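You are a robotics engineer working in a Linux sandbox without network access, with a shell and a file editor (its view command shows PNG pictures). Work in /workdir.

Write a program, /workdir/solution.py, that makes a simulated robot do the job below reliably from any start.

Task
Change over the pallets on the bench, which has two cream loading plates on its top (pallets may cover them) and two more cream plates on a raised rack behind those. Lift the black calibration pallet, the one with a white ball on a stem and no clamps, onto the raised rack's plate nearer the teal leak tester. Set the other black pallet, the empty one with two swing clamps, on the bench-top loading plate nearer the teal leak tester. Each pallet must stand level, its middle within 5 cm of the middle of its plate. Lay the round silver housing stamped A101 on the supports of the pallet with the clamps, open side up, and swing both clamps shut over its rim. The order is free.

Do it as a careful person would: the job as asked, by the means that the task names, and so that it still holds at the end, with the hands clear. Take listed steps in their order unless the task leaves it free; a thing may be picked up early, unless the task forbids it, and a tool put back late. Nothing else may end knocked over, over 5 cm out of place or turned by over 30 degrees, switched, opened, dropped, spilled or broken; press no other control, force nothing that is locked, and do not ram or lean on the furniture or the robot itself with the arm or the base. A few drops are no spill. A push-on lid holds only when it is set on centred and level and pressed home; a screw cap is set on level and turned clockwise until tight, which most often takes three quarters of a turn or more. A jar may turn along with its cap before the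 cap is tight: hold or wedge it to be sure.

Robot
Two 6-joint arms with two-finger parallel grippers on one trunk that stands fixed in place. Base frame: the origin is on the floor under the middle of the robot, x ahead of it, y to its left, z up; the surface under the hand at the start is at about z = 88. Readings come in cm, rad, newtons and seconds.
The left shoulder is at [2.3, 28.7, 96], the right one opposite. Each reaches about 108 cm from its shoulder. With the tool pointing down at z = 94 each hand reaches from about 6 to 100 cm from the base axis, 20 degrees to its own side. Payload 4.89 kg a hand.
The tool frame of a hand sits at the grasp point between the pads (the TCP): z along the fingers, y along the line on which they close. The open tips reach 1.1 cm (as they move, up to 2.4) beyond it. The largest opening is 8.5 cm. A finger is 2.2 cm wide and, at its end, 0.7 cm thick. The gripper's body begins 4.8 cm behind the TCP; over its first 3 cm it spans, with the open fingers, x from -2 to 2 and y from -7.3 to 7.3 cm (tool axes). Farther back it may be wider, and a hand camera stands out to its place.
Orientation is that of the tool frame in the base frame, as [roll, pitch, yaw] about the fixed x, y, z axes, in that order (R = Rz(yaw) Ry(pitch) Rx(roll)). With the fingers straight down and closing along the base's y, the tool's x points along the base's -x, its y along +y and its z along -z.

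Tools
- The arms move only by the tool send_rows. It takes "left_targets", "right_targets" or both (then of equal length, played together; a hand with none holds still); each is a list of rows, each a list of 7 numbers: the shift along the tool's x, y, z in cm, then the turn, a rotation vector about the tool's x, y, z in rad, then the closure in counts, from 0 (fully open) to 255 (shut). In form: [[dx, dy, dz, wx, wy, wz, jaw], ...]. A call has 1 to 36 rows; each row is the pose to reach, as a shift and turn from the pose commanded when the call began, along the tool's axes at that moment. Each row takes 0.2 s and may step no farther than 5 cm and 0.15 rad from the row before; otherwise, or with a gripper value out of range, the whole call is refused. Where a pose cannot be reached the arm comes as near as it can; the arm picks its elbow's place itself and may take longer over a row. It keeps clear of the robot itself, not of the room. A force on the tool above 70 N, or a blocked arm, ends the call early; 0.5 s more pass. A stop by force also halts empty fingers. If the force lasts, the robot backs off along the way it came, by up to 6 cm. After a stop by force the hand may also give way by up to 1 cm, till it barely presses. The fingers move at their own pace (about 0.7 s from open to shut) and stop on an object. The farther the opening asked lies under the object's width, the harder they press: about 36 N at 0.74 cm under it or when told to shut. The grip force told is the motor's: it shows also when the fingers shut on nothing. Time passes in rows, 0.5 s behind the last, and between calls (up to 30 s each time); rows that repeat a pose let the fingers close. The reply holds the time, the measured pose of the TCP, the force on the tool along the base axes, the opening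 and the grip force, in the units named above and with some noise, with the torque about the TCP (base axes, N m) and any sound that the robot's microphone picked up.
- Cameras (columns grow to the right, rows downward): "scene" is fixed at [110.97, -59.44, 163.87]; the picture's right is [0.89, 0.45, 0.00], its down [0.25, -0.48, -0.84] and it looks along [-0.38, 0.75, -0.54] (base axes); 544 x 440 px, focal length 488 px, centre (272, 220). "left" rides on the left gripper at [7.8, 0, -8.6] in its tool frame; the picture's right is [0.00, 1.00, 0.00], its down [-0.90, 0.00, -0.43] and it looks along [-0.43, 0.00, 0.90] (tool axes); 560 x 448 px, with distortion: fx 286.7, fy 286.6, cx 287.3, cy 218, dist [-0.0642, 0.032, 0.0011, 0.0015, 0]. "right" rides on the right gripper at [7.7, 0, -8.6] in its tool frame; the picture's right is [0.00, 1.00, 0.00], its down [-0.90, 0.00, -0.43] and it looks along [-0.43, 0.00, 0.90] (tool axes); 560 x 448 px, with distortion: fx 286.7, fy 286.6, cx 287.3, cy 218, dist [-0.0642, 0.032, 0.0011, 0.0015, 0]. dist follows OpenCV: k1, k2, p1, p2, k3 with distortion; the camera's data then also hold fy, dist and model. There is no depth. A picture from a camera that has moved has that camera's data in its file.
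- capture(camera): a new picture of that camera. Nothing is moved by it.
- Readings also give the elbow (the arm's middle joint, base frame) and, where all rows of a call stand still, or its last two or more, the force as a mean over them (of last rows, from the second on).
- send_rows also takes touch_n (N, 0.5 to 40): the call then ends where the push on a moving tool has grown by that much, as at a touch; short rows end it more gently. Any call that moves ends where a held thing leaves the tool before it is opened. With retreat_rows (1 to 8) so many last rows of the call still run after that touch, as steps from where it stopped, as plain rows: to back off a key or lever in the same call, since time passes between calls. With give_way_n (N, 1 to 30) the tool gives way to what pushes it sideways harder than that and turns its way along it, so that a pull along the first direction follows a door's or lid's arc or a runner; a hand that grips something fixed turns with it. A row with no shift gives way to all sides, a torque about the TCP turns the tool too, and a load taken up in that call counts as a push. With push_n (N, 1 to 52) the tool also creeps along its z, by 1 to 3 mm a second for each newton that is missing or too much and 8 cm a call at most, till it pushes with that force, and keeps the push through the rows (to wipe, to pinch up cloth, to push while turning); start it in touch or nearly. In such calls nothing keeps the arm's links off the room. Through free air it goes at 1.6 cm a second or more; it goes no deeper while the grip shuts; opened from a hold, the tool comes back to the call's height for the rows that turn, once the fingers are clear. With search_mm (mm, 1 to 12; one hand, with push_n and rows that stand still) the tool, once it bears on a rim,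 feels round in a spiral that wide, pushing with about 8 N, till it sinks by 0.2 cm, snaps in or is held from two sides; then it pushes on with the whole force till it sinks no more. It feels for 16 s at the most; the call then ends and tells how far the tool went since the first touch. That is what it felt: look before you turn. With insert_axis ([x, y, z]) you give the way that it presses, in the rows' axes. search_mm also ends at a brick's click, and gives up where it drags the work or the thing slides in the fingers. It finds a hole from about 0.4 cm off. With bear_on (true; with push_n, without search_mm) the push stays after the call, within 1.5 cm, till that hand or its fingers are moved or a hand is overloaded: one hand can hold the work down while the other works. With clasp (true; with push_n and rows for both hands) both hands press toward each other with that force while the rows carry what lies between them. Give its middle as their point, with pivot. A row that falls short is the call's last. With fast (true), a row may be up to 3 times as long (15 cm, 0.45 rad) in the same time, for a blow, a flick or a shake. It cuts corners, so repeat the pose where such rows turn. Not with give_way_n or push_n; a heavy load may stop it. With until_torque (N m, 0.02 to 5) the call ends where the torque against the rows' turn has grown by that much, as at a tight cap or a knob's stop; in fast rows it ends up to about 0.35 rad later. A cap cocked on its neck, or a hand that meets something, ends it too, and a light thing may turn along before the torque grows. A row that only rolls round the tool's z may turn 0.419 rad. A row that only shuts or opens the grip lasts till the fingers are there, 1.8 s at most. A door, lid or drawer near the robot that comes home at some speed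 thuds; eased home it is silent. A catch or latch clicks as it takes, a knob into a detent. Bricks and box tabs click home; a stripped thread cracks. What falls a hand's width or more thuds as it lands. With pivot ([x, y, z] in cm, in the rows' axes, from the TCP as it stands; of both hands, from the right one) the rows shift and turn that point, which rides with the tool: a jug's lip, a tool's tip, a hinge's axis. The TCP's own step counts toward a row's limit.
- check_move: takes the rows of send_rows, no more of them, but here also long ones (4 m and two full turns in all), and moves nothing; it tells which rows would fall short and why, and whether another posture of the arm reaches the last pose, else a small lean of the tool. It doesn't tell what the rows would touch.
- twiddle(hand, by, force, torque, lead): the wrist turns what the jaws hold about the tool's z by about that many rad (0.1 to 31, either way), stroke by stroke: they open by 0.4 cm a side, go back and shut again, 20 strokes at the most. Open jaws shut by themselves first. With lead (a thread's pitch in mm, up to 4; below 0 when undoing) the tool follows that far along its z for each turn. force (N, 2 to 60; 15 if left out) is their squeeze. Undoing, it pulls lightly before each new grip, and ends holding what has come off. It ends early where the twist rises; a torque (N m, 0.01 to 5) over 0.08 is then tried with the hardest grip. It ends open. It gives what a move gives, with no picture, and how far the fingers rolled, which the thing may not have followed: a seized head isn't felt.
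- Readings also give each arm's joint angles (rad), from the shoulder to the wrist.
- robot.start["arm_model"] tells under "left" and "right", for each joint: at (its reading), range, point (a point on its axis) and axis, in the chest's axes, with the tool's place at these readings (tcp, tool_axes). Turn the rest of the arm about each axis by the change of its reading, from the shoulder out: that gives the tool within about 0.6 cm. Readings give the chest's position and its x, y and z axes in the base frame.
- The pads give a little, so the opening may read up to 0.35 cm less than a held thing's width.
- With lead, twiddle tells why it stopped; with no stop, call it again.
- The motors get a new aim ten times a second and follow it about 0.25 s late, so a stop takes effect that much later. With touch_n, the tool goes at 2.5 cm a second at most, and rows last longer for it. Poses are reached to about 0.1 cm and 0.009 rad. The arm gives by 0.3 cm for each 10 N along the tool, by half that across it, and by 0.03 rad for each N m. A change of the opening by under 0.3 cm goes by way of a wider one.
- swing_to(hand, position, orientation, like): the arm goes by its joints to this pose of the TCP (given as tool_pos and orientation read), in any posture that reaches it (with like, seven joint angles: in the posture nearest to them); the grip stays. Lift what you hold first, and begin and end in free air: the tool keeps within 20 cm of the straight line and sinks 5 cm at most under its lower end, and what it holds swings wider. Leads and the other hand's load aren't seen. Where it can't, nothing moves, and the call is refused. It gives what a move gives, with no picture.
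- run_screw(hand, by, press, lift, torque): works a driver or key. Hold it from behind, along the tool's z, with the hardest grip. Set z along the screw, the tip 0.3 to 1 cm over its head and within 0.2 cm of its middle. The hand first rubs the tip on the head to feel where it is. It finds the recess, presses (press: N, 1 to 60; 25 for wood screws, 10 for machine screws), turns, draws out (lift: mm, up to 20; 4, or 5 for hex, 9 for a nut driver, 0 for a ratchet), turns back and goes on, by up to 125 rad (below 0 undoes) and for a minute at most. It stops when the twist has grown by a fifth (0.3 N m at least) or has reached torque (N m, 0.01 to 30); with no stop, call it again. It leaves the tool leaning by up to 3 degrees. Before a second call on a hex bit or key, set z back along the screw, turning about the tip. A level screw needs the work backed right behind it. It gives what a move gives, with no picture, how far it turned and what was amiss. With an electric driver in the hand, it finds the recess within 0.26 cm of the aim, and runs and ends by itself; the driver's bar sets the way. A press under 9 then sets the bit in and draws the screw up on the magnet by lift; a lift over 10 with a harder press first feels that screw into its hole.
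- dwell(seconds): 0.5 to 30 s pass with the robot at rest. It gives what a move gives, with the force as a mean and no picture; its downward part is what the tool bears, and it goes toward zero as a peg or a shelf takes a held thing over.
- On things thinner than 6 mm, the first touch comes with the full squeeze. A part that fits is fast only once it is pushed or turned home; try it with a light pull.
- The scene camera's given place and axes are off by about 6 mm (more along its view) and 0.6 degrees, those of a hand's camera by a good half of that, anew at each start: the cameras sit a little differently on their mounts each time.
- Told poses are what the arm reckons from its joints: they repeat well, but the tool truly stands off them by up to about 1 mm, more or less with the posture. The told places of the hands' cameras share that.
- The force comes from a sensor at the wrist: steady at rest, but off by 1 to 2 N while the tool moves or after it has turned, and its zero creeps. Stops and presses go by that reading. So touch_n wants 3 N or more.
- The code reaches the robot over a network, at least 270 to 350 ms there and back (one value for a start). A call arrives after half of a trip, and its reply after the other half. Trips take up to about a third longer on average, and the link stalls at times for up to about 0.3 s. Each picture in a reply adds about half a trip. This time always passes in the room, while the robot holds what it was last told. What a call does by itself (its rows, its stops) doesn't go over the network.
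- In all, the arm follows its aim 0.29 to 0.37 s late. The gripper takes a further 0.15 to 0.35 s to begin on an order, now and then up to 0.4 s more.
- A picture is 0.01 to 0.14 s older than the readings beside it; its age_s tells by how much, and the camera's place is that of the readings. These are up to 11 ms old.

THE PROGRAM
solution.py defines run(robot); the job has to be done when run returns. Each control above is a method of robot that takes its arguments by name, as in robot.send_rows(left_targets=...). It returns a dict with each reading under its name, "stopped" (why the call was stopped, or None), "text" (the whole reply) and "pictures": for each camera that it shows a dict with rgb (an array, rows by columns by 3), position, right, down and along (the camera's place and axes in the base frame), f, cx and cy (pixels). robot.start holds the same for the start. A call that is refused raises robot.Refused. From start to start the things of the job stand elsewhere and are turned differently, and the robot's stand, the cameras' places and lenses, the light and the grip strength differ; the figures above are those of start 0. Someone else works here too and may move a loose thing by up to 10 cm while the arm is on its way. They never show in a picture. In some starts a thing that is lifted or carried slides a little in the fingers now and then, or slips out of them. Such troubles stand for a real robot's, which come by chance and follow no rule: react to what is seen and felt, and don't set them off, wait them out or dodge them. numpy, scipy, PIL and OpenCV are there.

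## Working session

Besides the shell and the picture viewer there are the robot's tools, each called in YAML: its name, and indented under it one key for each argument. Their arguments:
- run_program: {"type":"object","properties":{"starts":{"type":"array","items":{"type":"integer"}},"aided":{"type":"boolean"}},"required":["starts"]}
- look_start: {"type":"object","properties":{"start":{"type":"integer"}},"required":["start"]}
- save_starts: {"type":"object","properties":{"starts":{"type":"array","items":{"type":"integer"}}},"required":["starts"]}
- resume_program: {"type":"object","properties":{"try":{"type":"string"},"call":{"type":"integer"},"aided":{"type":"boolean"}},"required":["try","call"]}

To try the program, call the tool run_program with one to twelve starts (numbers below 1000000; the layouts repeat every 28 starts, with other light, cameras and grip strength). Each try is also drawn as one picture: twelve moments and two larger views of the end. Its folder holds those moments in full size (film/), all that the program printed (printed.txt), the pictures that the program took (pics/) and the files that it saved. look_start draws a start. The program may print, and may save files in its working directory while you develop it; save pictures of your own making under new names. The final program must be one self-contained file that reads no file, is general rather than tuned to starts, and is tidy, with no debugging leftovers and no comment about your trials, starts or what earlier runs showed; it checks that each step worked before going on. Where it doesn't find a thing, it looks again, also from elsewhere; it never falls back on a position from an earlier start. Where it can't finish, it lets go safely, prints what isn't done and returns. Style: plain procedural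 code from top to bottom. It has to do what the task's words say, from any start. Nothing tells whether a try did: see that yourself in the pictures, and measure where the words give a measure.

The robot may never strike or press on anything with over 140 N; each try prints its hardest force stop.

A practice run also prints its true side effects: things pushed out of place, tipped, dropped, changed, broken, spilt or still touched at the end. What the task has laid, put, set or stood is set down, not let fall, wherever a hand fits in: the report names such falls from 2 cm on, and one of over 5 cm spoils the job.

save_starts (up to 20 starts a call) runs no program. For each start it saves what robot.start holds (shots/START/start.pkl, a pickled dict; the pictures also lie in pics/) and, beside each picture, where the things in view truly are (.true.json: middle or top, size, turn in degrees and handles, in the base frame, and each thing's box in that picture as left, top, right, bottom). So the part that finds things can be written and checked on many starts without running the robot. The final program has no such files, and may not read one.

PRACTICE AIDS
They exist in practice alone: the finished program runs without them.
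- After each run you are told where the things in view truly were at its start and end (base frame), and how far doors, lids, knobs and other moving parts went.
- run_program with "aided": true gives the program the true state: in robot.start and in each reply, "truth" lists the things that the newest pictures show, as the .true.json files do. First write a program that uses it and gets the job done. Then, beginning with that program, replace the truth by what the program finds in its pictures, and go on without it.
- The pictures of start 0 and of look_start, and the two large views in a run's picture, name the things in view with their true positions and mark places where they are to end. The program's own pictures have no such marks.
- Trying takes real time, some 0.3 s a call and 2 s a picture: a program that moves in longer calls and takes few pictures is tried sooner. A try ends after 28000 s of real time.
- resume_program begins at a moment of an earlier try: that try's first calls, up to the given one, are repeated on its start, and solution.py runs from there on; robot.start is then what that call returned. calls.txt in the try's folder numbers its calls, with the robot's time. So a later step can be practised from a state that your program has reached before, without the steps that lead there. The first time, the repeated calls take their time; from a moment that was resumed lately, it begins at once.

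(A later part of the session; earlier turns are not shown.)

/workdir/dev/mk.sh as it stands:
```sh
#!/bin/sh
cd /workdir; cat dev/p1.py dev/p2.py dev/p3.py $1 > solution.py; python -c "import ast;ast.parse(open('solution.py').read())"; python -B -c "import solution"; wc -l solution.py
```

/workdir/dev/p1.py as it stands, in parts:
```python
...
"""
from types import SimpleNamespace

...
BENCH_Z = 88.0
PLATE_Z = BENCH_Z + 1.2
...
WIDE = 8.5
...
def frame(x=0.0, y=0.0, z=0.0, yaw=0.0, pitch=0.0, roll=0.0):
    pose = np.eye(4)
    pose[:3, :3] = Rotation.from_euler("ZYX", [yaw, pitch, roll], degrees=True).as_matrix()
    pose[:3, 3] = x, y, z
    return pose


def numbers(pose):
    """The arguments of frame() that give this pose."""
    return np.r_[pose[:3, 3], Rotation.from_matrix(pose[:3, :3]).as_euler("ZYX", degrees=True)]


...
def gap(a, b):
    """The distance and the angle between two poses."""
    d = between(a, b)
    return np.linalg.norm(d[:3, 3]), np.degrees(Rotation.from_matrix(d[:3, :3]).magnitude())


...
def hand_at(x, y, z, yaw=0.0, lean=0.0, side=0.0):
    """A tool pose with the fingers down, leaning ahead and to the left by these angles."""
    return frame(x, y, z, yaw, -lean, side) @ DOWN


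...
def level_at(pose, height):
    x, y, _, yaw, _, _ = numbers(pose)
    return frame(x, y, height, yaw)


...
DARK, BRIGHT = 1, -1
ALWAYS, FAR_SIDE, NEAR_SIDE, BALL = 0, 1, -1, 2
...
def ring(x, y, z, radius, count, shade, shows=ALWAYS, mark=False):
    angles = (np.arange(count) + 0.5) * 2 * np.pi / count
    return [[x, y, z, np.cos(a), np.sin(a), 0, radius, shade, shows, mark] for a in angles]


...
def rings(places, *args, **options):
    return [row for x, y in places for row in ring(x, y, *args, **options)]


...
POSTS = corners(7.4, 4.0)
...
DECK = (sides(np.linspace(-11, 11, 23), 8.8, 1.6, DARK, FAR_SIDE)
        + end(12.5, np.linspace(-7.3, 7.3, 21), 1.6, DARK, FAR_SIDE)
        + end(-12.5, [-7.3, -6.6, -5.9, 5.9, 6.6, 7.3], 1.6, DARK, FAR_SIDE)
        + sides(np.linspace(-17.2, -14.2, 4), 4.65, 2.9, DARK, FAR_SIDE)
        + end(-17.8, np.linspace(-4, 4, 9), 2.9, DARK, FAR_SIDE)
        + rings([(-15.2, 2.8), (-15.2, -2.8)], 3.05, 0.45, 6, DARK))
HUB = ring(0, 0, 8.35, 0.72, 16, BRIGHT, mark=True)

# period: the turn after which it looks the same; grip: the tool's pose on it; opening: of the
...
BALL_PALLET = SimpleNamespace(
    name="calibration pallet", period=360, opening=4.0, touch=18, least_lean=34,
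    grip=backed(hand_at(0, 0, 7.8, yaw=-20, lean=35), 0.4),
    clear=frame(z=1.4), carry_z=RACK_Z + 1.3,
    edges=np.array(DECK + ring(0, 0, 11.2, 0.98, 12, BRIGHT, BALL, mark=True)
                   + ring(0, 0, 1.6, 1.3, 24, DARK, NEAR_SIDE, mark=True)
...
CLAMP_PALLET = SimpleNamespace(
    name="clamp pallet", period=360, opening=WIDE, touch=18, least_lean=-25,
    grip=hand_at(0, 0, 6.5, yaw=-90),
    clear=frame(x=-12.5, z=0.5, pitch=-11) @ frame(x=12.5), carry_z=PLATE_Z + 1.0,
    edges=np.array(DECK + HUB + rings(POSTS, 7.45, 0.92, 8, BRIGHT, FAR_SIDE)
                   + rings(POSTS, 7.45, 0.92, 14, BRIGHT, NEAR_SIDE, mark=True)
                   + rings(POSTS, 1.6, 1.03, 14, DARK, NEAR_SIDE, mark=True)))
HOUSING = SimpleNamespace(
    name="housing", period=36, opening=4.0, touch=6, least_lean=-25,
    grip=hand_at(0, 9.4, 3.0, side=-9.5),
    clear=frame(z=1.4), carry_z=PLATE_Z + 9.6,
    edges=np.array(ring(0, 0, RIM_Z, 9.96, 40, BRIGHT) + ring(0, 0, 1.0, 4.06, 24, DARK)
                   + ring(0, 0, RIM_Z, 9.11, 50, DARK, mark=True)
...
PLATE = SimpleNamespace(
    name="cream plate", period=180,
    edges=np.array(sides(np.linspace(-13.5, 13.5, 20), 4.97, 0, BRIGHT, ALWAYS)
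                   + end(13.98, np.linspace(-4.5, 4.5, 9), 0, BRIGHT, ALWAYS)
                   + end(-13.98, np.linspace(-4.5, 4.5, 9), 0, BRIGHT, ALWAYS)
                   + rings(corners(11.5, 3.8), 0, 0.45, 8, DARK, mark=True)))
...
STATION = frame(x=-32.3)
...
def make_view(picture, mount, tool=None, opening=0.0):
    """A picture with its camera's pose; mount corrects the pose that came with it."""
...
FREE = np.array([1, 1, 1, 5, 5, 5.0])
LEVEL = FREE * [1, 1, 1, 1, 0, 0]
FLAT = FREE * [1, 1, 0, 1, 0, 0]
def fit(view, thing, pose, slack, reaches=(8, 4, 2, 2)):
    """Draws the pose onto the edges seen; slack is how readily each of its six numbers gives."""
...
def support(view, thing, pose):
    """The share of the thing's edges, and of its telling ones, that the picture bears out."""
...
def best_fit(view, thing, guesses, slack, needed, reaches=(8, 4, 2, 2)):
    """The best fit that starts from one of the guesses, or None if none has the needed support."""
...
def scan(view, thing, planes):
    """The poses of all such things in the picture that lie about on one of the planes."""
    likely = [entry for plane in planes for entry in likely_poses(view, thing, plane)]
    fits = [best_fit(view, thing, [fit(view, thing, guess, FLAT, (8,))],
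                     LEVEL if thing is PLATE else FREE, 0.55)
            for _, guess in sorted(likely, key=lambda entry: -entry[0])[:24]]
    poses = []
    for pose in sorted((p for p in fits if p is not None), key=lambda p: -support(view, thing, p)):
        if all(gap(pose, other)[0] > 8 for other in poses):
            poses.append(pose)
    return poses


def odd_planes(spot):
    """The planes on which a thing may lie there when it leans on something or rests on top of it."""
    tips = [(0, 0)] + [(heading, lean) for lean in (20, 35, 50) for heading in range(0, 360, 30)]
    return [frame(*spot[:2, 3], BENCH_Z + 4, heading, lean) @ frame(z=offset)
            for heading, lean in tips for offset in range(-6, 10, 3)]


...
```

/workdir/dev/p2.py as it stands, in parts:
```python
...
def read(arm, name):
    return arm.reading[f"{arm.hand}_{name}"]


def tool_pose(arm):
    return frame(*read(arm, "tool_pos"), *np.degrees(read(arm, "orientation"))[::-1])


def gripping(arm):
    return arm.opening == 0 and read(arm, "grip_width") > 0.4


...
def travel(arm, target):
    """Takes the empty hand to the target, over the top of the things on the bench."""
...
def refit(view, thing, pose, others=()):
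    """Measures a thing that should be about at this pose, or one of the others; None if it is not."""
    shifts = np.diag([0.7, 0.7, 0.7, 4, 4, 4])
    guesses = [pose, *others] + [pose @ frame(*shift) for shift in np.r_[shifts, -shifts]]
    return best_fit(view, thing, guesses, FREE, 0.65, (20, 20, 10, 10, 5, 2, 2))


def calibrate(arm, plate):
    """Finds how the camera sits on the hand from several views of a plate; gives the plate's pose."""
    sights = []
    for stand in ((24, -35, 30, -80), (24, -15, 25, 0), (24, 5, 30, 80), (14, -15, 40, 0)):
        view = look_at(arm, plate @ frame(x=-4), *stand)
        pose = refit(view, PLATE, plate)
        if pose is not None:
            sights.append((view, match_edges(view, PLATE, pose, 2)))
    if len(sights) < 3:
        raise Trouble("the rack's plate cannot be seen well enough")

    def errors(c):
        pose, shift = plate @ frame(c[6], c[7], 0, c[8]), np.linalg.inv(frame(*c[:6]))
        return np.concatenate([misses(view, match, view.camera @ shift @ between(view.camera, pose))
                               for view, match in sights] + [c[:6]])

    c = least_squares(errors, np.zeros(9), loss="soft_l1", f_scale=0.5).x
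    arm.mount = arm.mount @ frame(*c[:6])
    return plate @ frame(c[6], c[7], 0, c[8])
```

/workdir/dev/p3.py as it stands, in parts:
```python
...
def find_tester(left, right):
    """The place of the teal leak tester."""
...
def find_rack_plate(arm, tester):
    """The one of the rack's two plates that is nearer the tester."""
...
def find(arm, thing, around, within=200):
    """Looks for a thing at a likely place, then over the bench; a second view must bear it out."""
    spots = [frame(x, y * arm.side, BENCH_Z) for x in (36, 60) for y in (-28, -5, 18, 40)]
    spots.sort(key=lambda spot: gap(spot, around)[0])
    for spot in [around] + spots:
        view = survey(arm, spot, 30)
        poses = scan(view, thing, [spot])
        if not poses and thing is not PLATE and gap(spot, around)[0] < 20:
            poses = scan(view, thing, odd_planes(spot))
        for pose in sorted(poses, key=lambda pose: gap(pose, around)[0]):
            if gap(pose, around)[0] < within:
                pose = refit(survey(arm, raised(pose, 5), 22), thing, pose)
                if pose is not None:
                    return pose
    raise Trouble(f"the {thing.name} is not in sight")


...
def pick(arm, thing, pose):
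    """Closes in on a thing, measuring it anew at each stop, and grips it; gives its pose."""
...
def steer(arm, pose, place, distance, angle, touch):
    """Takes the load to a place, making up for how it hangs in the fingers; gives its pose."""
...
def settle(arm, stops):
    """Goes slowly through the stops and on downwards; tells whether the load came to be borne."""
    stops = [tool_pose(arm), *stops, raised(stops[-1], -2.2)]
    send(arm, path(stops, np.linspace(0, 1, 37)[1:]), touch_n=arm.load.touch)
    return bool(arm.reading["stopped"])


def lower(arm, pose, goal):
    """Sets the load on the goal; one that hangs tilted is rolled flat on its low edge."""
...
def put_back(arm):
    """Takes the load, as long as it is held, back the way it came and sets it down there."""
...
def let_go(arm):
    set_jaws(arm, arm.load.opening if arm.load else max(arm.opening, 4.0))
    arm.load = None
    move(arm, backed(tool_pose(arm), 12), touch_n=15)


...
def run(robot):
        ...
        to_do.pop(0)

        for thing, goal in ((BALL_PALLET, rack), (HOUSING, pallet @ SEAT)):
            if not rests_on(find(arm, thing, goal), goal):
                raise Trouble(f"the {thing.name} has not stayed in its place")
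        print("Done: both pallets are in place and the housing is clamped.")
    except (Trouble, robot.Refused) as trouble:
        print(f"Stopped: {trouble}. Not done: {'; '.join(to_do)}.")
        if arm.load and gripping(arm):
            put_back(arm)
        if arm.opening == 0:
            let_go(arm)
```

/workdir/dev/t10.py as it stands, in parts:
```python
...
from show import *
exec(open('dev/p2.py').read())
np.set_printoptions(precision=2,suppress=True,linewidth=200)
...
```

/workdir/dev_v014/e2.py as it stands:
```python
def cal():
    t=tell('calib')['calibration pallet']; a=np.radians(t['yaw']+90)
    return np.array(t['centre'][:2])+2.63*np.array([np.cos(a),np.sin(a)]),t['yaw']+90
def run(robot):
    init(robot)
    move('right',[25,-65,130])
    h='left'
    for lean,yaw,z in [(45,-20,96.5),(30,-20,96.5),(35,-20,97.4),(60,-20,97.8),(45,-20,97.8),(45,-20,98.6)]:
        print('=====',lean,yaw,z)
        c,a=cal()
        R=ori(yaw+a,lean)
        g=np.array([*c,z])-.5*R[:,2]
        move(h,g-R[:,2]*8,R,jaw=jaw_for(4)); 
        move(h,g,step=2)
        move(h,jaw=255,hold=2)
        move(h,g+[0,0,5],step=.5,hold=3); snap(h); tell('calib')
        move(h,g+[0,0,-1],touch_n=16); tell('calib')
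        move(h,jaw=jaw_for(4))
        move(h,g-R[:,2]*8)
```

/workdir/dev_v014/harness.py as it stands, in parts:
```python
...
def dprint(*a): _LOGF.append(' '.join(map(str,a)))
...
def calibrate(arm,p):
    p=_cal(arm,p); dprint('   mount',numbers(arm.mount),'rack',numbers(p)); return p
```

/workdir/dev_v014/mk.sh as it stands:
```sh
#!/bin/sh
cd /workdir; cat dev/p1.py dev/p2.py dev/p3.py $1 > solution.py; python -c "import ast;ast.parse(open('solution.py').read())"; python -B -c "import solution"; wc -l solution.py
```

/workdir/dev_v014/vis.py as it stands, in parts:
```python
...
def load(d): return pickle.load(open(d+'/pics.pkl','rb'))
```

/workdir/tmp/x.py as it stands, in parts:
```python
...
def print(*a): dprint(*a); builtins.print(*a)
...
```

```bash
cd /workdir; for d in runs/019_start*; do echo "== $d"; cat $d/printed.txt | head -20; done; dev/lg < runs/019_start10/log.txt | head -150
```

```text
== runs/019_start10
   t250.8 [ 34.02   9.24 104.09  60.02  -0.06  -9.89] F[-0.2, 0.7, -0.3] T[-0.1, -0.04, -0.02] w0.0 g31.2 stopped in row 15 (left hand): the held thing left the tool; the commanded  heard: thud
Trying again: the housing is not between the fingers.
Done: both pallets are in place and the housing is clamped.
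== runs/019_start11
Done: both pallets are in place and the housing is clamped.
== runs/019_start12
Done: both pallets are in place and the housing is clamped.
== runs/019_start14
Done: both pallets are in place and the housing is clamped.
== runs/019_start16
Trying again: the housing is no longer where it was.
Done: both pallets are in place and the housing is clamped.
== runs/019_start17
Done: both pallets are in place and the housing is clamped.
== runs/019_start18
Trying again: the housing is not between the fingers.
Done: both pallets are in place and the housing is clamped.
== runs/019_start19
Done: both pallets are in place and the housing is clamped.
 t5.8 [ 54. -33.9 160.0 -0.0 -59.8 0.2] F[0.9, -0.1, -1.0] w8.5 g0.0 
 t10.9 [ 82.0 18.9 124.3 -16.5 -29.9 -0.0] F[-1.7, -1.4, 0.1] w8.5 g0.0 
 pic2 scan cream [ 97.7 27.8 101.0 0.0 0. 0. ] s0.9 
 pic2 scan cream [ 97.8 2.9 101.0 0.0 0. 0. ] s0.9 
 t18.9 [ 84.0 34.6 121.9 45.8 -5.2 -29.6] F[-1.6, 0.1, -2.1] w8.5 g0.0 
 pic3 fit cream [ 97.6 27.6 100.5 0.1 -0.4 0.2] s0.9 
 t26.4 [ 84.0 30.4 122.6 -14.8 -25.1 -0.0] F[-1.5, -1.2, 0.1] w8.5 g0.0 
 pic4 fit cream [ 97.9 27.8 100.8 0.1 -0.6 0.1] s0.9 
 t33.8 [ 81.8 26.7 121.7 -75.8 -4.9 29.4] F[0.4, -2.2, 2.9] w8.5 g0.0 
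 pic5 fit cream [ 98.1 27.6 101.1 -0.0 -0.8 -0.0] s0.9 
 t41.9 [ 85.0 30.1 111.7 -15.6 -39.9 0.0] F[-2.1, -2.0, -0.2] w8.5 g0.1 
 pic6 fit cream [ 97.8 27.8 100.9 0.1 -0.3 0.2] s0.9 
 mount [-0.2 0.2 -0.0 -0.3 -0.1 0.2] rack [ 97.7 27.4 101. 0.1 0. 0. ]
 t45.7 [ 64.8 27.4 119.1 -13.6 -1.3 -0.0] F[0.0, -0.1, 0.7] w8.5 g0.0 
 pic7 scan calib [65.4 27.5 89.4 0.1 0.2 -0.0] s0.9 true [62.9, 27.5, 95.3] -90.0 0
 t48.6 [ 65.1 27.6 116.4 -13.6 -0.9 -0.3] F[-0.4, -0.6, 0.4] w8.5 g0.0 
 pic8 fit calib [65.4 27.4 89.4 0.1 0.1 0.2] s0.9 true [62.9, 27.5, 95.3] -90.0 0
 t52.7 [ 58.7 29.8 109.0 -19.9 -34.8 0.2] F[-1.7, -2.1, 0.2] w3.9 g0.1 
 t54.2 [ 58.8 29.8 107.3 -19.9 -34.7 0.3] F[-1.7, -1.8, 0.2] w3.9 g0.0 
 pic9 fit calib [65.4 27.4 89.3 0.0 0.3 -0.0] s0.9 true [62.9, 27.5, 95.3] -90.0 0
 t59.0 [ 63.1 28.3 100.7 -20.4 -34.7 0.3] F[-0.1, 0.3, 0.1] w3.9 g0.1 
 pic10 fit calib [65.5 27.4 89.3 0.1 0.2 -0.0] s0.9 true [62.9, 27.5, 95.3] -90.0 0
 t62.3 [ 65.3 27.5 97.5 -19.5 -34.6 -0.4] F[0.2, 0.1, -0.2] w3.9 g0.0 
 pic11 fit calib [65.4 27.4 89.3 0.0 0.2 -0.1] s0.9 true [62.9, 27.5, 95.3] -90.0 0
 t65.3 [ 65.2 27.5 97.5 -19.6 -35.2 -0.0] F[-2.2, 1.7, -0.6] w1.0 g40.5 
 pic12 fit calib [65.5 27.4 89.3 0.1 0.2 -0.0] s0.9 true [62.9, 27.5, 95.3] -90.0 0
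 t67.7 [ 65.3 27.5 98.9 -19.5 -34.8 -0.4] F[0.0, -0.6, -21.0] w0.9 g40.6 
 pic13 fit calib [65.5 27.3 90.8 0.0 0.7 -0.3] s0.9 true [63.0, 27.4, 96.8] -90.0 1
 t74.8 [ 65.1 27.5 111.7 -19.8 -35.4 0.2] F[-0.1, -0.2, -20.3] w0.9 g40.6 
 pic14 fit calib [ 65.4 27.4 103.6 0.0 0.1 0.0] s0.9 true [62.8, 27.4, 109.6] -90.0 0
 t91.0 [ 97.5 27.6 111.8 -19.8 -35.4 0.2] F[0.4, 0.1, -20.4] w0.9 g41.1 
 pic15 fit calib [ 97.7 27.5 103.7 -0.0 0.1 0.0] s0.9 true [95.1, 27.5, 109.7] -90.0 0
 t93.3 [ 97.5 27.5 110.5 -19.2 -35.5 0.2] F[0.3, 0.2, -20.2] w0.9 g41.3 
 pic16 fit calib [ 97.7 27.4 102.4 0.3 -0. -0. ] s0.9 true [95.1, 27.5, 108.3] -90.0 0
 t99.4 [ 97.5 27.5 109.2 -19.1 -35.4 0.0] F[1.0, -1.4, -15.4] w0.9 g40.9 STOP24 force on the tool changed by as much as 
 t103.2 [ 97.5 27.5 109.2 -19.4 -35.8 0.2] F[0.1, -0.3, -0.5] w4.0 g0.0 
 t109.1 [ 90.8 29.9 119.0 -19.3 -35.8 0.2] F[0.1, -0.2, -0.2] w4.0 g0.1 
 pic17 fit calib [ 97.7 27.4 101.1 0.1 0.0 -0.1 ] s0.9 true [95.1, 27.5, 107.1] -90.0 0
 t113.2 [ 64.8 27.6 119.2 -14.1 -1.3 0.2] F[2.0, 1.3, 0.7] w8.5 g0.0 
 pic18 scan cream [65.4 27.4 89.0 0.1 0. 0. ] s1.0 
 t115.7 [ 65.0 27.5 116.0 -13.6 -1.2 -0.3] F[1.6, 1.8, 1.3] w8.5 g0.0 
 pic19 fit cream [65.4 27.4 89.0 0.1 -0.7 0.3] s1.0 
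 t119.3 [ 60.6 5.7 118.5 -33.3 -11.5 0.0] F[1.3, 0.2, 1.1] w8.5 g0.0 
 pic20 scan clamp [65.4 2.5 89.3 0.2 -0.1 -0.1 ] s0.9 true [62.9, 2.5, 94.7] -90.0 0
 t122.5 [ 61.7 4.9 115.9 -33.9 -11.4 -0.0] F[1.1, 0.3, 1.5] w8.5 g0.1 
 pic21 fit clamp [65.4 2.5 89.3 0.1 -0.0 -0.1] s1.0 true [62.9, 2.5, 94.7] -90.0 0
 t127.7 [ 65.4 2.6 109.0 -89.4 0. 0.0] F[2.2, -1.3, 4.6] w8.5 g0.0 
 t129.2 [ 65.4 2.5 107.8 -89.9 0.0 -0.0] F[2.1, -1.1, 4.9] w8.5 g0.1 
 pic22 fit clamp [65.4 2.5 89.3 0.1 -0.2 -0.1] s0.9 true [62.9, 2.5, 94.7] -90.0 0
 t134.1 [ 65.4 2.5 99.7 -89.8 -0.4 0.4] F[0.0, -0.2, -0.4] w8.5 g0.0 
 pic23 fit clamp [65.4 2.5 89.3 0.1 -0.2 -0.1] s0.9 true [62.9, 2.5, 94.7] -90.0 0
 t137.3 [ 65.4 2.6 95.8 -89.9 0.1 -0.0] F[-0.1, 0.0, -0.2] w8.5 g0.1 
 pic24 fit clamp [65.4 2.5 89.3 0.2 -0.3 0.0] s0.8 true [62.9, 2.5, 94.7] -90.0 0
 t140.6 [ 65.4 2.6 95.8 -89.9 0.1 0.2] F[4.6, -0.2, -0.1] w7.9 g41.0 
 pic25 fit clamp [65.4 2.5 89.3 0.1 -0.2 0.1] s0.8 true [62.8, 2.5, 94.7] -90.0 0
 t145.3 [ 64.1 2.6 97.9 -89.8 -0.1 10.9] F[-0.9, -0.2, -25.5] w7.9 g39.7 
 pic26 fit clamp [ 65.3 2.4 91.6 0.2 -11.1 0.0] s0.8 true [61.7, 2.5, 96.3] -90.0 11
 t148.6 [ 63.9 2.6 100.1 -89.8 -0. 11.0] F[0.0, 0.5, -24.5] w7.9 g39.5 
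 pic27 fit clamp [ 65.2 2.5 93.7 0.2 -10.9 0.1] s0.8 true [61.6, 2.6, 98.5] -90.0 11
 t161.8 [ 64.0 27.6 99.3 -89.9 -0.2 10.6] F[0.7, -0.4, -24.5] w7.9 g40.0 
 pic28 fit clamp [ 65.2 27.5 93.0 0.1 -10.6 -0.1] s0.8 true [61.7, 27.5, 97.7] -90.0 10
 t165.0 [ 63.9 27.5 98.3 -89.9 -0.2 10.9] F[-0.6, 0.2, -24.7] w7.9 g40.1 
 pic29 fit clamp [ 65.2 27.4 92.0 0.1 -11.0 -0.1] s0.8 true [61.6, 27.4, 96.8] -90.0 11
 t172.5 [ 65.5 27.5 95.8 -89.9 -0.1 0.0] F[1.3, 0.8, -22.7] w7.9 g40.4 STOP25 force on the tool changed by as much as 
 t174.4 [ 65.3 27.5 95.8 -89.9 -0.2 0.0] F[0.1, -0.1, 0.6] w8.5 g0.1 
 t180.4 [ 65.3 27.5 107.7 -89.9 -0.2 0.0] F[-0.1, 0.1, -0.8] w8.5 g0.1 
 pic30 fit clamp [65.4 27.4 89.3 0.1 -0.2 -0.1] s0.9 true [62.8, 27.5, 94.7] -90.0 0
 t182.4 [ 65.3 27.5 109.0 -89.9 -0.2 0.0] F[0.1, 0.0, 0.4] w8.5 g0.1 
 t187.5 [ 37.7 -9.5 117.9 -58.3 -1.2 0.0] F[-0.4, 1.8, -1.1] w8.5 g0.0 
 pic31 scan housi [ 32.5 -29.8 88.0 -5.5 0.1 0.0] s0.9 true [32.5, -29.9, 89.7] -78.0 0
 t191.3 [ 30.3 -23.9 114.1 -69.7 -16.1 -0.0] F[-0.8, 0.3, -1.3] w8.5 g0.1 
 pic32 fit housi [ 32.4 -29.8 88.0 -5.5 0.1 -0.0] s1.0 true [32.5, -29.9, 89.7] -78.0 0
 t198.1 [ 65.5 27.4 116.4 -40.2 -0.3 -0.0] F[-0.9, 1.7, -2.7] w8.5 g0.0 
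 pic33 clamp 96 [95.0, 95.0]
 pic33 clamp 92 [95.0, 95.0]
 t204.6 [ 33.7 -18.6 109.1 -5.1 0.1 -9.3] F[-1.0, 3.9, -4.1] w3.9 g0.1 
 t206.5 [ 33.5 -18.5 102.8 -5.7 0.1 -9.7] F[-1.1, 2.8, -3.8] w3.9 g0.1 
 pic34 fit housi [ 32.4 -29.8 88.1 -5.5 0.1 -0.0] s0.9 true [32.5, -29.9, 89.7] -78.0 0
 t211.5 [ 33.4 -19.7 95.0 -5.7 0.1 -9.7] F[0.1, 0.3, -0.3] w3.9 g0.1 
 pic35 fit housi [ 32.5 -29.8 88.0 -5.5 0.1 0.0] s0.9 true [32.5, -29.9, 89.7] -78.0 0
 t214.7 [ 33.3 -20.4 91.0 -5.1 0.1 -9.3] F[-0.4, 0.1, -0.1] w3.9 g0.3 
 pic36 fit housi [ 32.5 -29.8 87.9 -5.5 0.1 0.4] s0.9 true [32.5, -29.9, 89.7] -78.0 0
 t217.6 [ 33.3 -20.4 91.1 -5.3 0.1 -9.0] F[-0.2, 0.5, 0.2] w1.0 g41.1 
 pic37 fit housi [ 32.4 -29.9 88. -5.6 0.3 0.3] s0.9 true [32.5, -30.0, 89.7] -78.0 0
 t220.0 [ 33.3 -20.4 92.5 -5.3 0.1 -9.3] F[-0.2, -1.0, -6.3] w1.0 g41.1 
 pic38 fit housi [ 32.5 -29.8 89.4 -5.0 0.0 0.4] s0.9 true [32.5, -30.0, 91.2] -77.0 0
 t226.2 [ 33.3 -20.4 103.2 -5.7 -0.1 -9.8] F[-0.3, 0.3, -5.5] w1.0 g41.1 
 pic39 fit housi [ 32.4 -29.9 100.2 -5.9 -0.0 -0.1] s0.9 true [32.4, -30.0, 101.9] -78.0 1
 t242.6 [ 24.1 9.0 103.1 60.0 -0.1 -9.7] F[-0.2, 0.3, -5.7] w1.0 g41.2 
 pic40 fit housi [32.5 4.3 99.2 60.2 -0.1 0.3] s0.9 true [32.5, 4.2, 100.9] -12.0 0
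 t244.6 [ 23.9 9.2 104.1 59.9 0. -10.2] F[0.2, 0.1, -5.6] w1.0 g40.6 
 pic41 fit housi [ 32.3 4.3 100.2 60.0 0.3 -0.2] s0.9 true [32.4, 4.3, 101.9] -12.0 1
 t250.8 [ 34.0 9.2 104.0 60.0 -0.0 -9.8] F[-0.2, 0.7, -0.3] w0.0 g31.2 STOP15 held thing left the tool; the commanded heard: thud
Trying again: the housing is not between the fingers.
 t255.3 [ 34.0 9.2 104.0 60.0 -0.0 -9.8] F[-0.4, 0.1, -0.2] w3.9 g0.0 
 t261.2 [ 32.2 10.3 115.9 60.0 -0.0 -9.8] F[-0.1, 0.0, -0.2] w3.9 g0.1 
 pic42 fit housi [41.4 3.7 88.1 60.2 0.1 0.0] s1.0 true [41.5, 3.8, 89.7] -12.0 0
 t268.5 [ 65.5 27.4 116.6 -39.6 0.1 0.0] F[1.3, -3.4, 5.9] w8.5 g0.0 
 pic43 clamp 97 [95.0, 95.0]
 pic43 clamp 92 [95.0, 95.0]
 t272.5 [ 43.7 15.0 109.0 -11.7 -0.1 -9.7] F[1.5, -2.9, 4.8] w4.0 g0.0 
 t274.4 [ 43.7 14.9 102.8 -11.7 0.1 -9.6] F[0.8, -3.0, 4.8] w4.0 g0.1 
 pic44 fit housi [ 41.4 3.8 88.1 -11.7 0.1 -0.0] s0.9 true [41.5, 3.8, 89.7] -12.0 0
 t279.2 [ 43.4 13.6 95.0 -11.7 0.1 -9.6] F[0.6, 0.1, -0.2] w4.0 g0.1 
 pic45 fit housi [ 41.4 3.7 88.0 -11.7 0.0 0.0] s0.9 true [41.5, 3.8, 89.7] -12.0 0
 t282.5 [ 43.3 13.0 91.0 -11.8 0.1 -9.2 ] F[-0.6, 0.0, 0.4] w4.0 g0.0 
 pic46 fit housi [ 41.4 3.8 88. -11.8 0.2 0.4] s0.9 true [41.5, 3.8, 89.7] -12.0 0
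 t285.2 [ 43.4 13.0 91.0 -11.8 0.1 -8.9] F[-1.0, 0.1, 0.0] w1.0 g41.5 
 pic47 fit housi [ 41.4 3.7 88.0 -11.8 0.3 0.4] s0.9 true [41.4, 3.7, 89.7] -12.0 0
 t287.6 [ 43.3 13.0 92.5 -11.8 -0.2 -9.4] F[0.2, -0.4, -5.7] w1.0 g40.1 
 pic48 fit housi [ 41.4 3.8 89.4 -11.8 0.1 -0.0] s0.9 true [41.5, 3.8, 91.1] -12.0 0
 t293.9 [ 43.4 13.0 103.2 -11.8 -0.1 -9.4] F[-0.2, 0.1, -5.2] w1.0 g40.4 
 pic49 fit housi [ 41.5 3.7 100.2 -11.8 -0.1 0.2] s0.9 true [41.5, 3.7, 101.9] -12.0 0
 t306.4 [ 33.1 9.1 103.2 60.0 -0.4 -9.7] F[-0.1, 0.4, -5.5] w1.0 g40.5 
 pic50 fit housi [ 41.4 4.4 100.2 60.3 -0.2 0.3] s0.9 true [41.5, 4.4, 101.9] 60.0 1
 t319.6 [ 60.4 9.3 103. 60.1 0.1 -9.8] F[-1.0, -0.1, -5.5] w1.0 g40.5 
 pic51 fit housi [ 68.6 4.5 100.0 60.2 0.5 0.0] s0.9 true [68.7, 4.5, 101.7] 60.0 0
 t328.1 [ 60.5 25.2 103.1 60.1 -0.4 -10.2] F[0.1, -0.1, -5.3] w1.0 g40.7 
 pic52 fit housi [ 68.7 20.5 100.2 60.2 -0.2 -0.1] s0.9 true [68.8, 20.5, 101.9] 60.0 1
 t333.1 [ 57.2 32.1 103.2 59.9 -0.2 -9.8] F[0.2, 0.3, -5.3] w1.0 g40.7 
 pic53 fit housi [ 65.5 27.4 100.2 60.2 -0.0 0.0] s0.9 true [65.5, 27.4, 101.9] 60.0 1
 t335.8 [ 57.2 32.2 101.1 60.0 -0.2 -9.8] F[0.2, -0.6, -5.8] w1.0 g40.8 
 pic54 fit housi [65.4 27.5 98.1 60.0 -0.0 0.0] s0.9 true [65.5, 27.4, 99.8] 60.0 1
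 t340.6 [57.1 32.2 99.8 60.0 -0.1 -9.8] F[-0.2, 0.3, -4.5] w1.0 g41.0 STOP17 force on the tool changed by as much as 
 t342.7 [57.1 32.2 99.8 60.0 -0.2 -9.8] F[-0.1, 0.5, 0.0] w4.0 g0.1 
 t348.6 [ 55.3 33.2 111.6 60.0 -0.2 -9.8] F[-0.3, 0.0, -0.9] w4.0 g0.0 
 pic55 fit housi [65.4 27.4 96.8 60.2 0.1 -0.0] s0.9 true [65.4, 27.5, 98.4] 60.0 0
 t356.1 [ 65.4 27.4 116.6 -40.0 -0.1 0.0] F[1.3, -3.9, 5.4] w8.5 g0.0 
 pic56 clamp 96 [95.0, 95.0]
 pic56 clamp 92 [95.0, 95.0]
 t359.2 [ 74.2 35.5 109.3 -41.5 -0.2 0.0] F[1.5, -4.0, 5.6] w3.9 g0.1 
 t362.7 [ 74.3 35.5 103.4 -42.0 0.1 -0.3] F[0.2, 0.1, 0.2] w3.9 g0.1 
 t364.8 [ 74.3 35.5 103.4 -42.6 0.5 -0.0] F[0.1, -0.9, 1.7] w1.2 g40.8 
 t370.9 [ 74.4 35.5 103.4 -140.1 0.3 0.3] F[4.0, -2.4, 5.8] w1.2 g40.9 
 t373.0 [ 74.3 35.5 103.3 -142.0 -0.1 -0.0] F[0.6, -2.4, 3.1] w3.9 g0.0 
 t374.9 [ 74.2 35.5 109.3 -142.1 0.1 0.2] F[0.9, -2.6, 3.1] w3.9 g0.1 
 t381.1 [ 56.5 19.4 109.4 -46.2 -0. 0.0] F[0.1, 0.3, -0.7] w3.9 g0.1 
 t384.6 [ 56.5 19.4 103.3 -45.7 0. 0.0] F[-0.2, 0.2, 0.1] w3.9 g0.0 
 t386.7 [ 56.5 19.4 103.4 -45.7 0. 0.0] F[0.3, -0.3, 0.2] w1.2 g41.0 
 t392.9 [ 56.5 19.5 103.3 -138.9 0. -0.0] F[0.6, -2.4, 3.3] w1.2 g40.6 STOP26 torque grew by the amount asked; the com
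 t394.8 [ 56.5 19.5 103.4 -138.9 0. -0.0] F[0.4, -2.5, 3.6] w4.0 g0.0 
 t396.8 [ 56.5 19.5 109.4 -138.9 0. -0.0] F[0.3, -2.8, 2.8] w4.0 g0.1 
 t403.1 [ 65.4 27.4 116.6 -40.3 -0.3 -0.0] F[-0.4, -0.1, -0.9] w8.5 g0.0 
 pic57 clamp 2 [0.0, -0.0]
 pic57 clamp -2 [0.0, -0.0]
 t407.9 [ 83.0 29.9 126.9 -8.9 -29.5 0.2] F[-2.6, 1.0, -3.5] w8.5 g0.1 
 pic58 scan calib [ 97.8 27.4 101.1 -179.9 -0.3 -0.0] s0.7 true [95.1, 27.5, 107.1] -90.0 0
 t410.9 [ 87.0 29.1 125.2 -8.8 -29.9 -0.0] F[-1.9, 0.9, -3.6] w8.5 g0.0 
 pic59 fit calib [ 97.7 27.4 101.1 -179.8 -0.4 0. ] s0.8 true [95.1, 27.5, 107.1] -90.0 0
 t415.1 [ 64.8 27.5 126.7 -13.5 -1.2 0.0] F[-0.5, 1.3, -2.3] w8.5 g0.1 
```

```bash
cd /workdir; cat > tmp/flip.py <<'EOF'
import sys,glob,pickle,numpy as np
src=''.join(open(f'dev/p{i}.py').read() for i in (1,2,3))
exec(src)
np.set_printoptions(precision=2,suppress=True,linewidth=200)
T={t.name:t for t in (BALL_PALLET,CLAMP_PALLET,HOUSING,PLATE)}
for d in sorted(glob.glob(sys.argv[1])):
    L=pickle.load(open(d+'/pics.pkl','rb'))
    out=[];cnt={}
    mins={}
    for i,p in enumerate(L):
        v=make_view(p,p['mount'],p['tool'],p['opening'])
        for name,pose in p['fits']:
            s=support(v,T[name],pose)
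            mins[name[:5]]=min(mins.get(name[:5],1),round(s,2))
            if 'pallet' in name:
                cnt[name]=cnt.get(name,0)+1
                if cnt[name]<=2 or i>=len(L)-4:
                    f=fit(v,T[name],pose@frame(yaw=180),FREE)
                    out.append(f"{name[:3]}{i}:{numbers(pose)[3]:.0f} {s:.2f}/{support(v,T[name],f):.2f}")
    print(d,*out,{k:float(x) for k,x in mins.items()},sep='  ')
EOF
python tmp/flip.py 'runs/019*'; python tmp/flip.py 'runs/014*'
```

```text
runs/019_start10  cal7:0 0.99/0.66  cal8:0 0.94/0.66  cla20:0 0.99/0.77  cla21:0 1.00/0.76  cal58:-180 0.74/0.90  cal59:-180 0.81/0.85  {'cream': 0.96, 'calib': 0.74, 'clamp': 0.83, 'housi': 0.91}
runs/019_start11  cal7:0 0.98/0.69  cal8:0 0.99/0.68  cla21:0 0.99/0.78  cla22:0 0.98/0.75  cal49:-180 0.77/0.89  cal50:-180 0.80/0.91  {'cream': 0.94, 'calib': 0.77, 'clamp': 0.82, 'housi': 0.9}
runs/019_start12  cal7:0 0.98/0.68  cal7:-88 0.57/0.40  cla21:0 0.96/0.78  cla22:0 0.96/0.76  cal50:-180 0.80/0.97  cal51:-180 0.76/0.90  {'cream': 0.91, 'calib': 0.57, 'clamp': 0.86, 'housi': 0.88}
runs/019_start14  cal7:0 0.98/0.68  cal8:0 1.00/0.67  cla21:0 0.96/0.77  cla22:0 0.96/0.75  cal49:-180 0.72/0.89  cal50:-180 0.81/0.88  {'cream': 0.92, 'calib': 0.72, 'clamp': 0.85, 'housi': 0.88}
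runs/019_start16  cal7:1 0.99/0.66  cal8:1 0.99/0.70  cla20:1 0.97/0.78  cla21:1 0.96/0.75  cal54:-180 0.75/0.90  cal55:-180 0.79/0.83  {'cream': 0.91, 'calib': 0.75, 'clamp': 0.84, 'housi': 0.91}
runs/019_start17  cal7:0 0.99/0.68  cal8:0 1.00/0.68  cla20:0 0.95/0.76  cla21:0 0.95/0.78  cal50:180 0.73/0.91  cal51:180 0.83/0.91  {'cream': 0.91, 'calib': 0.73, 'clamp': 0.83, 'housi': 0.93}
runs/019_start18  cal7:0 0.90/0.65  cal8:0 0.95/0.71  cla21:0 0.94/0.77  cla22:0 0.96/0.75  cal56:180 0.74/0.90  cal57:180 0.76/0.85  {'cream': 0.9, 'calib': 0.74, 'clamp': 0.84, 'housi': 0.91}
runs/019_start19  cal7:0 0.95/0.68  cal8:0 0.99/0.68  cla20:0 0.93/0.77  cla21:0 0.96/0.79  cal48:-180 0.73/0.89  cal49:-180 0.79/0.92  {'cream': 0.92, 'calib': 0.73, 'clamp': 0.83, 'housi': 0.92}
runs/014_start15  cal7:0 0.98/0.69  cal8:0 0.99/0.65  cla22:0 0.95/0.77  cla23:0 0.95/0.78  {'cream': 0.56, 'calib': 0.91, 'clamp': 0.82, 'housi': 0.85}
runs/014_start7  cal7:0 0.99/0.69  cal7:1 0.55/0.51  cla20:0 0.99/0.77  cla21:0 0.99/0.77  {'cream': 0.93, 'calib': 0.55, 'clamp': 0.87, 'housi': 0.88}
runs/014_start8  cal7:0 0.99/0.67  cal8:0 0.98/0.66  cla22:0 0.96/0.75  cla23:0 0.96/0.75  {'cream': 0.57, 'calib': 0.94, 'clamp': 0.8, 'housi': 0.92}
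runs/014_start9  cal7:0 0.95/0.65  cal7:179 0.55/0.55  cla21:0 0.98/0.77  cla22:0 0.96/0.75  {'cream': 0.94, 'calib': 0.55, 'clamp': 0.81, 'housi': 0.92}
```

```bash
cd /workdir; cp -r dev dev_v019; python - <<'EOF'
import re
def sub(path, old, new):
    s=open(path).read(); assert s.count(old)==1,(path,old,s.count(old)); open(path,'w').write(s.replace(old,new))
sub('dev/p1.py','HUB = ring(0, 0, 8.35, 0.72, 16, BRIGHT, mark=True)\n','')
sub('dev/p1.py','''    edges=np.array(DECK + HUB + rings(POSTS, 7.45, 0.92, 8, BRIGHT, FAR_SIDE)
''','''    edges=np.array(DECK + ring(0, 0, 8.35, 0.72, 16, BRIGHT, mark=True)
                   + rings(POSTS, 7.45, 0.92, 8, BRIGHT, FAR_SIDE)
''')
sub('dev/p1.py','''    fits = [best_fit(view, thing, [fit(view, thing, guess, FLAT, (8,))],
                     LEVEL if thing is PLATE else FREE, 0.55)
            for _, guess in sorted(likely, key=lambda entry: -entry[0])[:24]]
''','''    rough = [fit(view, thing, guess, FLAT, (8,))
             for _, guess in sorted(likely, key=lambda entry: -entry[0])[:24]]
    slack = LEVEL if thing is PLATE else FREE
    fits = [best_fit(view, thing, [pose, pose @ frame(yaw=180)], slack, 0.55) for pose in rough]
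''')
sub('dev/p1.py','''"""The poses of all such things in the picture that lie about on one of the planes."""''','''"""The poses of such things in the picture that lie about on one of the planes, best first."""''')
sub('dev/p1.py','''"""The planes on which a thing may lie there when it leans on something or rests on top of it."""''','''"""The planes on which a thing may lie there when it leans or rests on something else."""''')
sub('dev/p2.py','''"""Measures a thing that should be about at this pose, or one of the others; None if it is not."""''','''"""Measures a thing that should be about at this pose or one of the others; None if it isn't."""''')
sub('dev/p2.py','''"""Finds how the camera sits on the hand from several views of a plate; gives the plate's pose."""''','''"""Finds how the camera sits on the hand from views of a plate; gives the plate's pose."""''')
sub('dev/p3.py','''        for pose in sorted(poses, key=lambda pose: gap(pose, around)[0]):
''','''        for pose in poses:
''')
sub('dev/p3.py','''        if arm.load and gripping(arm):
            put_back(arm)
        if arm.opening == 0:
            let_go(arm)
''','''        with suppress(robot.Refused):
            put_back(arm)
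        with suppress(robot.Refused):
            if arm.opening == 0:
                let_go(arm)
''')
sub('dev/p1.py','from types import','from contextlib import suppress\nfrom types import')
EOF
awk 'length > 100 {print FILENAME": "FNR": "length}' dev/p1.py dev/p2.py dev/p3.py; cat dev/e2.py
```

```text
DROPS=[(3.2,-13),(3.2,-10),(3.2,-8),(2.8,-6),(2,-4.3),(1,-2.2)]
_carry=carry
def carry(arm,pose,goal):
    if not DROPS: return _carry(arm,pose,goal)
    d=DROPS.pop(0); pallet=goal@np.linalg.inv(SEAT); touch=12
    stops=route(arm, level_at(pose, pose[2, 3] + droop(pose)), goal)
    keep=[s for i,s in enumerate(stops) if i<2 or between(pallet,s)[1,3]<d[1]]
    for stop in keep+[level_at(pallet@frame(*d)@SEAT,HOUSING.carry_z)]:
        pose=steer(arm,pose,stop@arm.load.clear,0.5,3,touch); arm.trail.append(tool_pose(arm)); touch=10
    dprint('DROP',d); set_jaws(arm,2.2); arm.reading=arm.robot.dwell(seconds=1.5); set_jaws(arm,0)
    arm.reading=arm.robot.dwell(seconds=1)
    return _carry(arm,held_pose(arm,between(pose,tool_pose(arm))),goal)
def _run(robot):
    arm=SimpleNamespace(robot=robot, hand='left', side=1, reading=robot.start,opening=WIDE, mount=frame(0.24,0.67,-0.07,-0.47,-0.13,0.02), load=None, trail=[])
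    pallet=frame(65.52,22.5,PLATE_Z,0.25)
    try:
        housing = find(arm, HOUSING, frame(38, -10 * arm.side, BENCH_Z))
        transfer(arm, HOUSING, housing, pallet @ SEAT)
    except Trouble as t: print('END',t)
```

```bash
cd /workdir; python - <<'EOF'
def sub(path, old, new):
    s=open(path).read(); assert s.count(old)==1,(path,old,s.count(old)); open(path,'w').write(s.replace(old,new))
sub('dev/p3.py','''        with suppress(robot.Refused):
            put_back(arm)
        with suppress(robot.Refused):
            if arm.opening == 0:
                let_go(arm)
''','''        with suppress(robot.Refused):
            if arm.load:
                put_back(arm)
            if arm.opening == 0:
                let_go(arm)
''')
EOF
cat > dev/e3.py <<'EOF'

# experiment: the robot displaces both pallets itself, then does the job
def shove(arm,thing,pose,place):
    pose=pick(arm,thing,pose); touch=36
    for stop in (level_at(pose,PLATE_Z+1),level_at(place,PLATE_Z+1),place):
        pose=steer(arm,pose,stop@thing.clear,0.5,3,touch); touch=10
    try: lower(arm,pose,place)
    except Trouble as t: print(t); settle(arm,[tool_pose(arm)])
    let_go(arm)
_job=_run
def _run(robot):
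    left, right = [SimpleNamespace(robot=robot, hand=hand, side=side, reading=robot.start,
                                   opening=WIDE, mount=np.eye(4), load=None, trail=[])
                   for hand, side in (("left", 1), ("right", -1))]
    arm=left
    tester = find_tester(left, right)
    travel(right, hand_at(54, -34, BENCH_Z + 72, lean=60))
    rack = calibrate(arm, find_rack_plate(arm, tester))
    station = level_at(rack @ STATION, PLATE_Z)
    k=int(round(rack[0,3]+rack[1,3])//5)%2
    dprint('CASE',k)
    p=find(arm,BALL_PALLET,station); shove(arm,BALL_PALLET,p,level_at(p@[frame(-3,-5.5,yaw=-8),frame(-8,2,yaw=-22)][k],PLATE_Z))
    p=find(arm,CLAMP_PALLET,station@frame(y=-25)); shove(arm,CLAMP_PALLET,p,level_at(p@[frame(0,-9,yaw=-10),frame(1,-3,yaw=-25)][k],PLATE_Z))
    travel(arm,hand_at(35,20,130))
    dprint('JOB')
    start=dict(robot.start); start.update({k:v for k,v in arm.reading.items() if k!='pictures'})
    class R:
        def __getattr__(s,n): return start if n=='start' else getattr(robot,n)
    _job(R())
EOF
cat dev/harness.py dev/e3.py > tmp/h3.py; dev/mk.sh tmp/h3.py; python - <<'EOF'
import json,glob
for k in range(20):
    fs=glob.glob(f'/workdir/shots/{k}/pics/*.true.json')+glob.glob(f'/workdir/shots/{k}/*.true.json')
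    d={}
    for f in fs:
        t=json.load(open(f)); t=t if isinstance(t,list) else t.get('things',t)
        for x in t: d[x['name']]=x.get('centre')
    print(k,{n[:7]:d.get(n) for n in ('calibration pallet','fixture pallet','cast housing')})
EOF
```

```text
889 solution.py
0 {'calibra': [67.9, 27.5, 95.3], 'fixture': [67.9, 2.5, 94.7], 'cast ho': [37.5, 2.0, 89.7]}
1 {'calibra': [62.9, 22.5, 95.3], 'fixture': [62.8, -2.5, 94.7], 'cast ho': [38.7, -29.8, 89.7]}
2 {'calibra': [62.9, 27.5, 95.3], 'fixture': [62.9, 2.5, 94.7], 'cast ho': [32.0, -16.7, 89.7]}
3 {'calibra': [62.9, 22.5, 95.3], 'fixture': [62.8, -2.5, 94.7], 'cast ho': [35.3, -32.5, 89.7]}
4 {'calibra': [62.9, 22.5, 95.3], 'fixture': [62.8, -2.5, 94.7], 'cast ho': [38.7, -31.7, 89.7]}
5 {'calibra': [62.9, 22.5, 95.3], 'fixture': [62.8, -2.5, 94.7], 'cast ho': [36.3, -33.3, 89.7]}
6 {'calibra': [62.8, 27.5, 95.3], 'fixture': [62.8, 2.5, 94.7], 'cast ho': [29.8, 8.8, 89.7]}
7 {'calibra': [62.8, 27.5, 95.3], 'fixture': [62.8, 2.5, 94.7], 'cast ho': [32.2, -2.1, 89.7]}
8 {'calibra': [62.9, 22.5, 95.3], 'fixture': [62.8, -2.5, 94.7], 'cast ho': [32.4, -8.0, 89.7]}
9 {'calibra': [62.9, 27.5, 95.3], 'fixture': [62.9, 2.5, 94.7], 'cast ho': [30.9, -2.6, 89.7]}
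10 {'calibra': [62.9, 27.5, 95.3], 'fixture': [62.9, 2.5, 94.7], 'cast ho': [32.5, -29.9, 89.7]}
11 {'calibra': [62.9, 27.5, 95.3], 'fixture': [62.9, 2.5, 94.7], 'cast ho': [29.7, -8.7, 89.7]}
12 {'calibra': [62.9, 22.5, 95.3], 'fixture': [62.8, -2.5, 94.7], 'cast ho': [32.6, -2.5, 89.7]}
13 {'calibra': [67.8, 22.5, 95.3], 'fixture': [67.8, -2.5, 94.7], 'cast ho': [43.8, -35.0, 89.7]}
14 {'calibra': [62.9, 22.5, 95.3], 'fixture': [62.8, -2.5, 94.7], 'cast ho': [32.3, -4.7, 89.7]}
15 {'calibra': [67.9, 22.5, 95.3], 'fixture': [67.8, -2.5, 94.7], 'cast ho': [41.4, -33.2, 89.7]}
16 {'calibra': [62.9, 22.5, 95.3], 'fixture': [62.8, -2.5, 94.7], 'cast ho': [33.1, -3.8, 89.7]}
17 {'calibra': [67.9, 22.5, 95.3], 'fixture': [67.8, -2.5, 94.7], 'cast ho': [38.4, -20.0, 89.7]}
18 {'calibra': [62.9, 22.5, 95.3], 'fixture': [62.8, -2.5, 94.7], 'cast ho': [32.5, 1.1, 89.7]}
19 {'calibra': [67.9, 22.5, 95.3], 'fixture': [67.8, -2.5, 94.7], 'cast ho': [39.6, -10.5, 89.7]}
```

```bash
cd /workdir; python - <<'EOF'
L=open('dev/e3.py').read().split('\n')
i=[n for n,l in enumerate(L) if 'shove(arm,BALL_PALLET' in l][0]
L[i],L[i+1]=L[i+1],L[i]
open('dev/e3.py','w').write('\n'.join(L))
EOF
cat dev/harness.py dev/e3.py > tmp/h3.py; dev/mk.sh tmp/h3.py
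```

```text
889 solution.py
```

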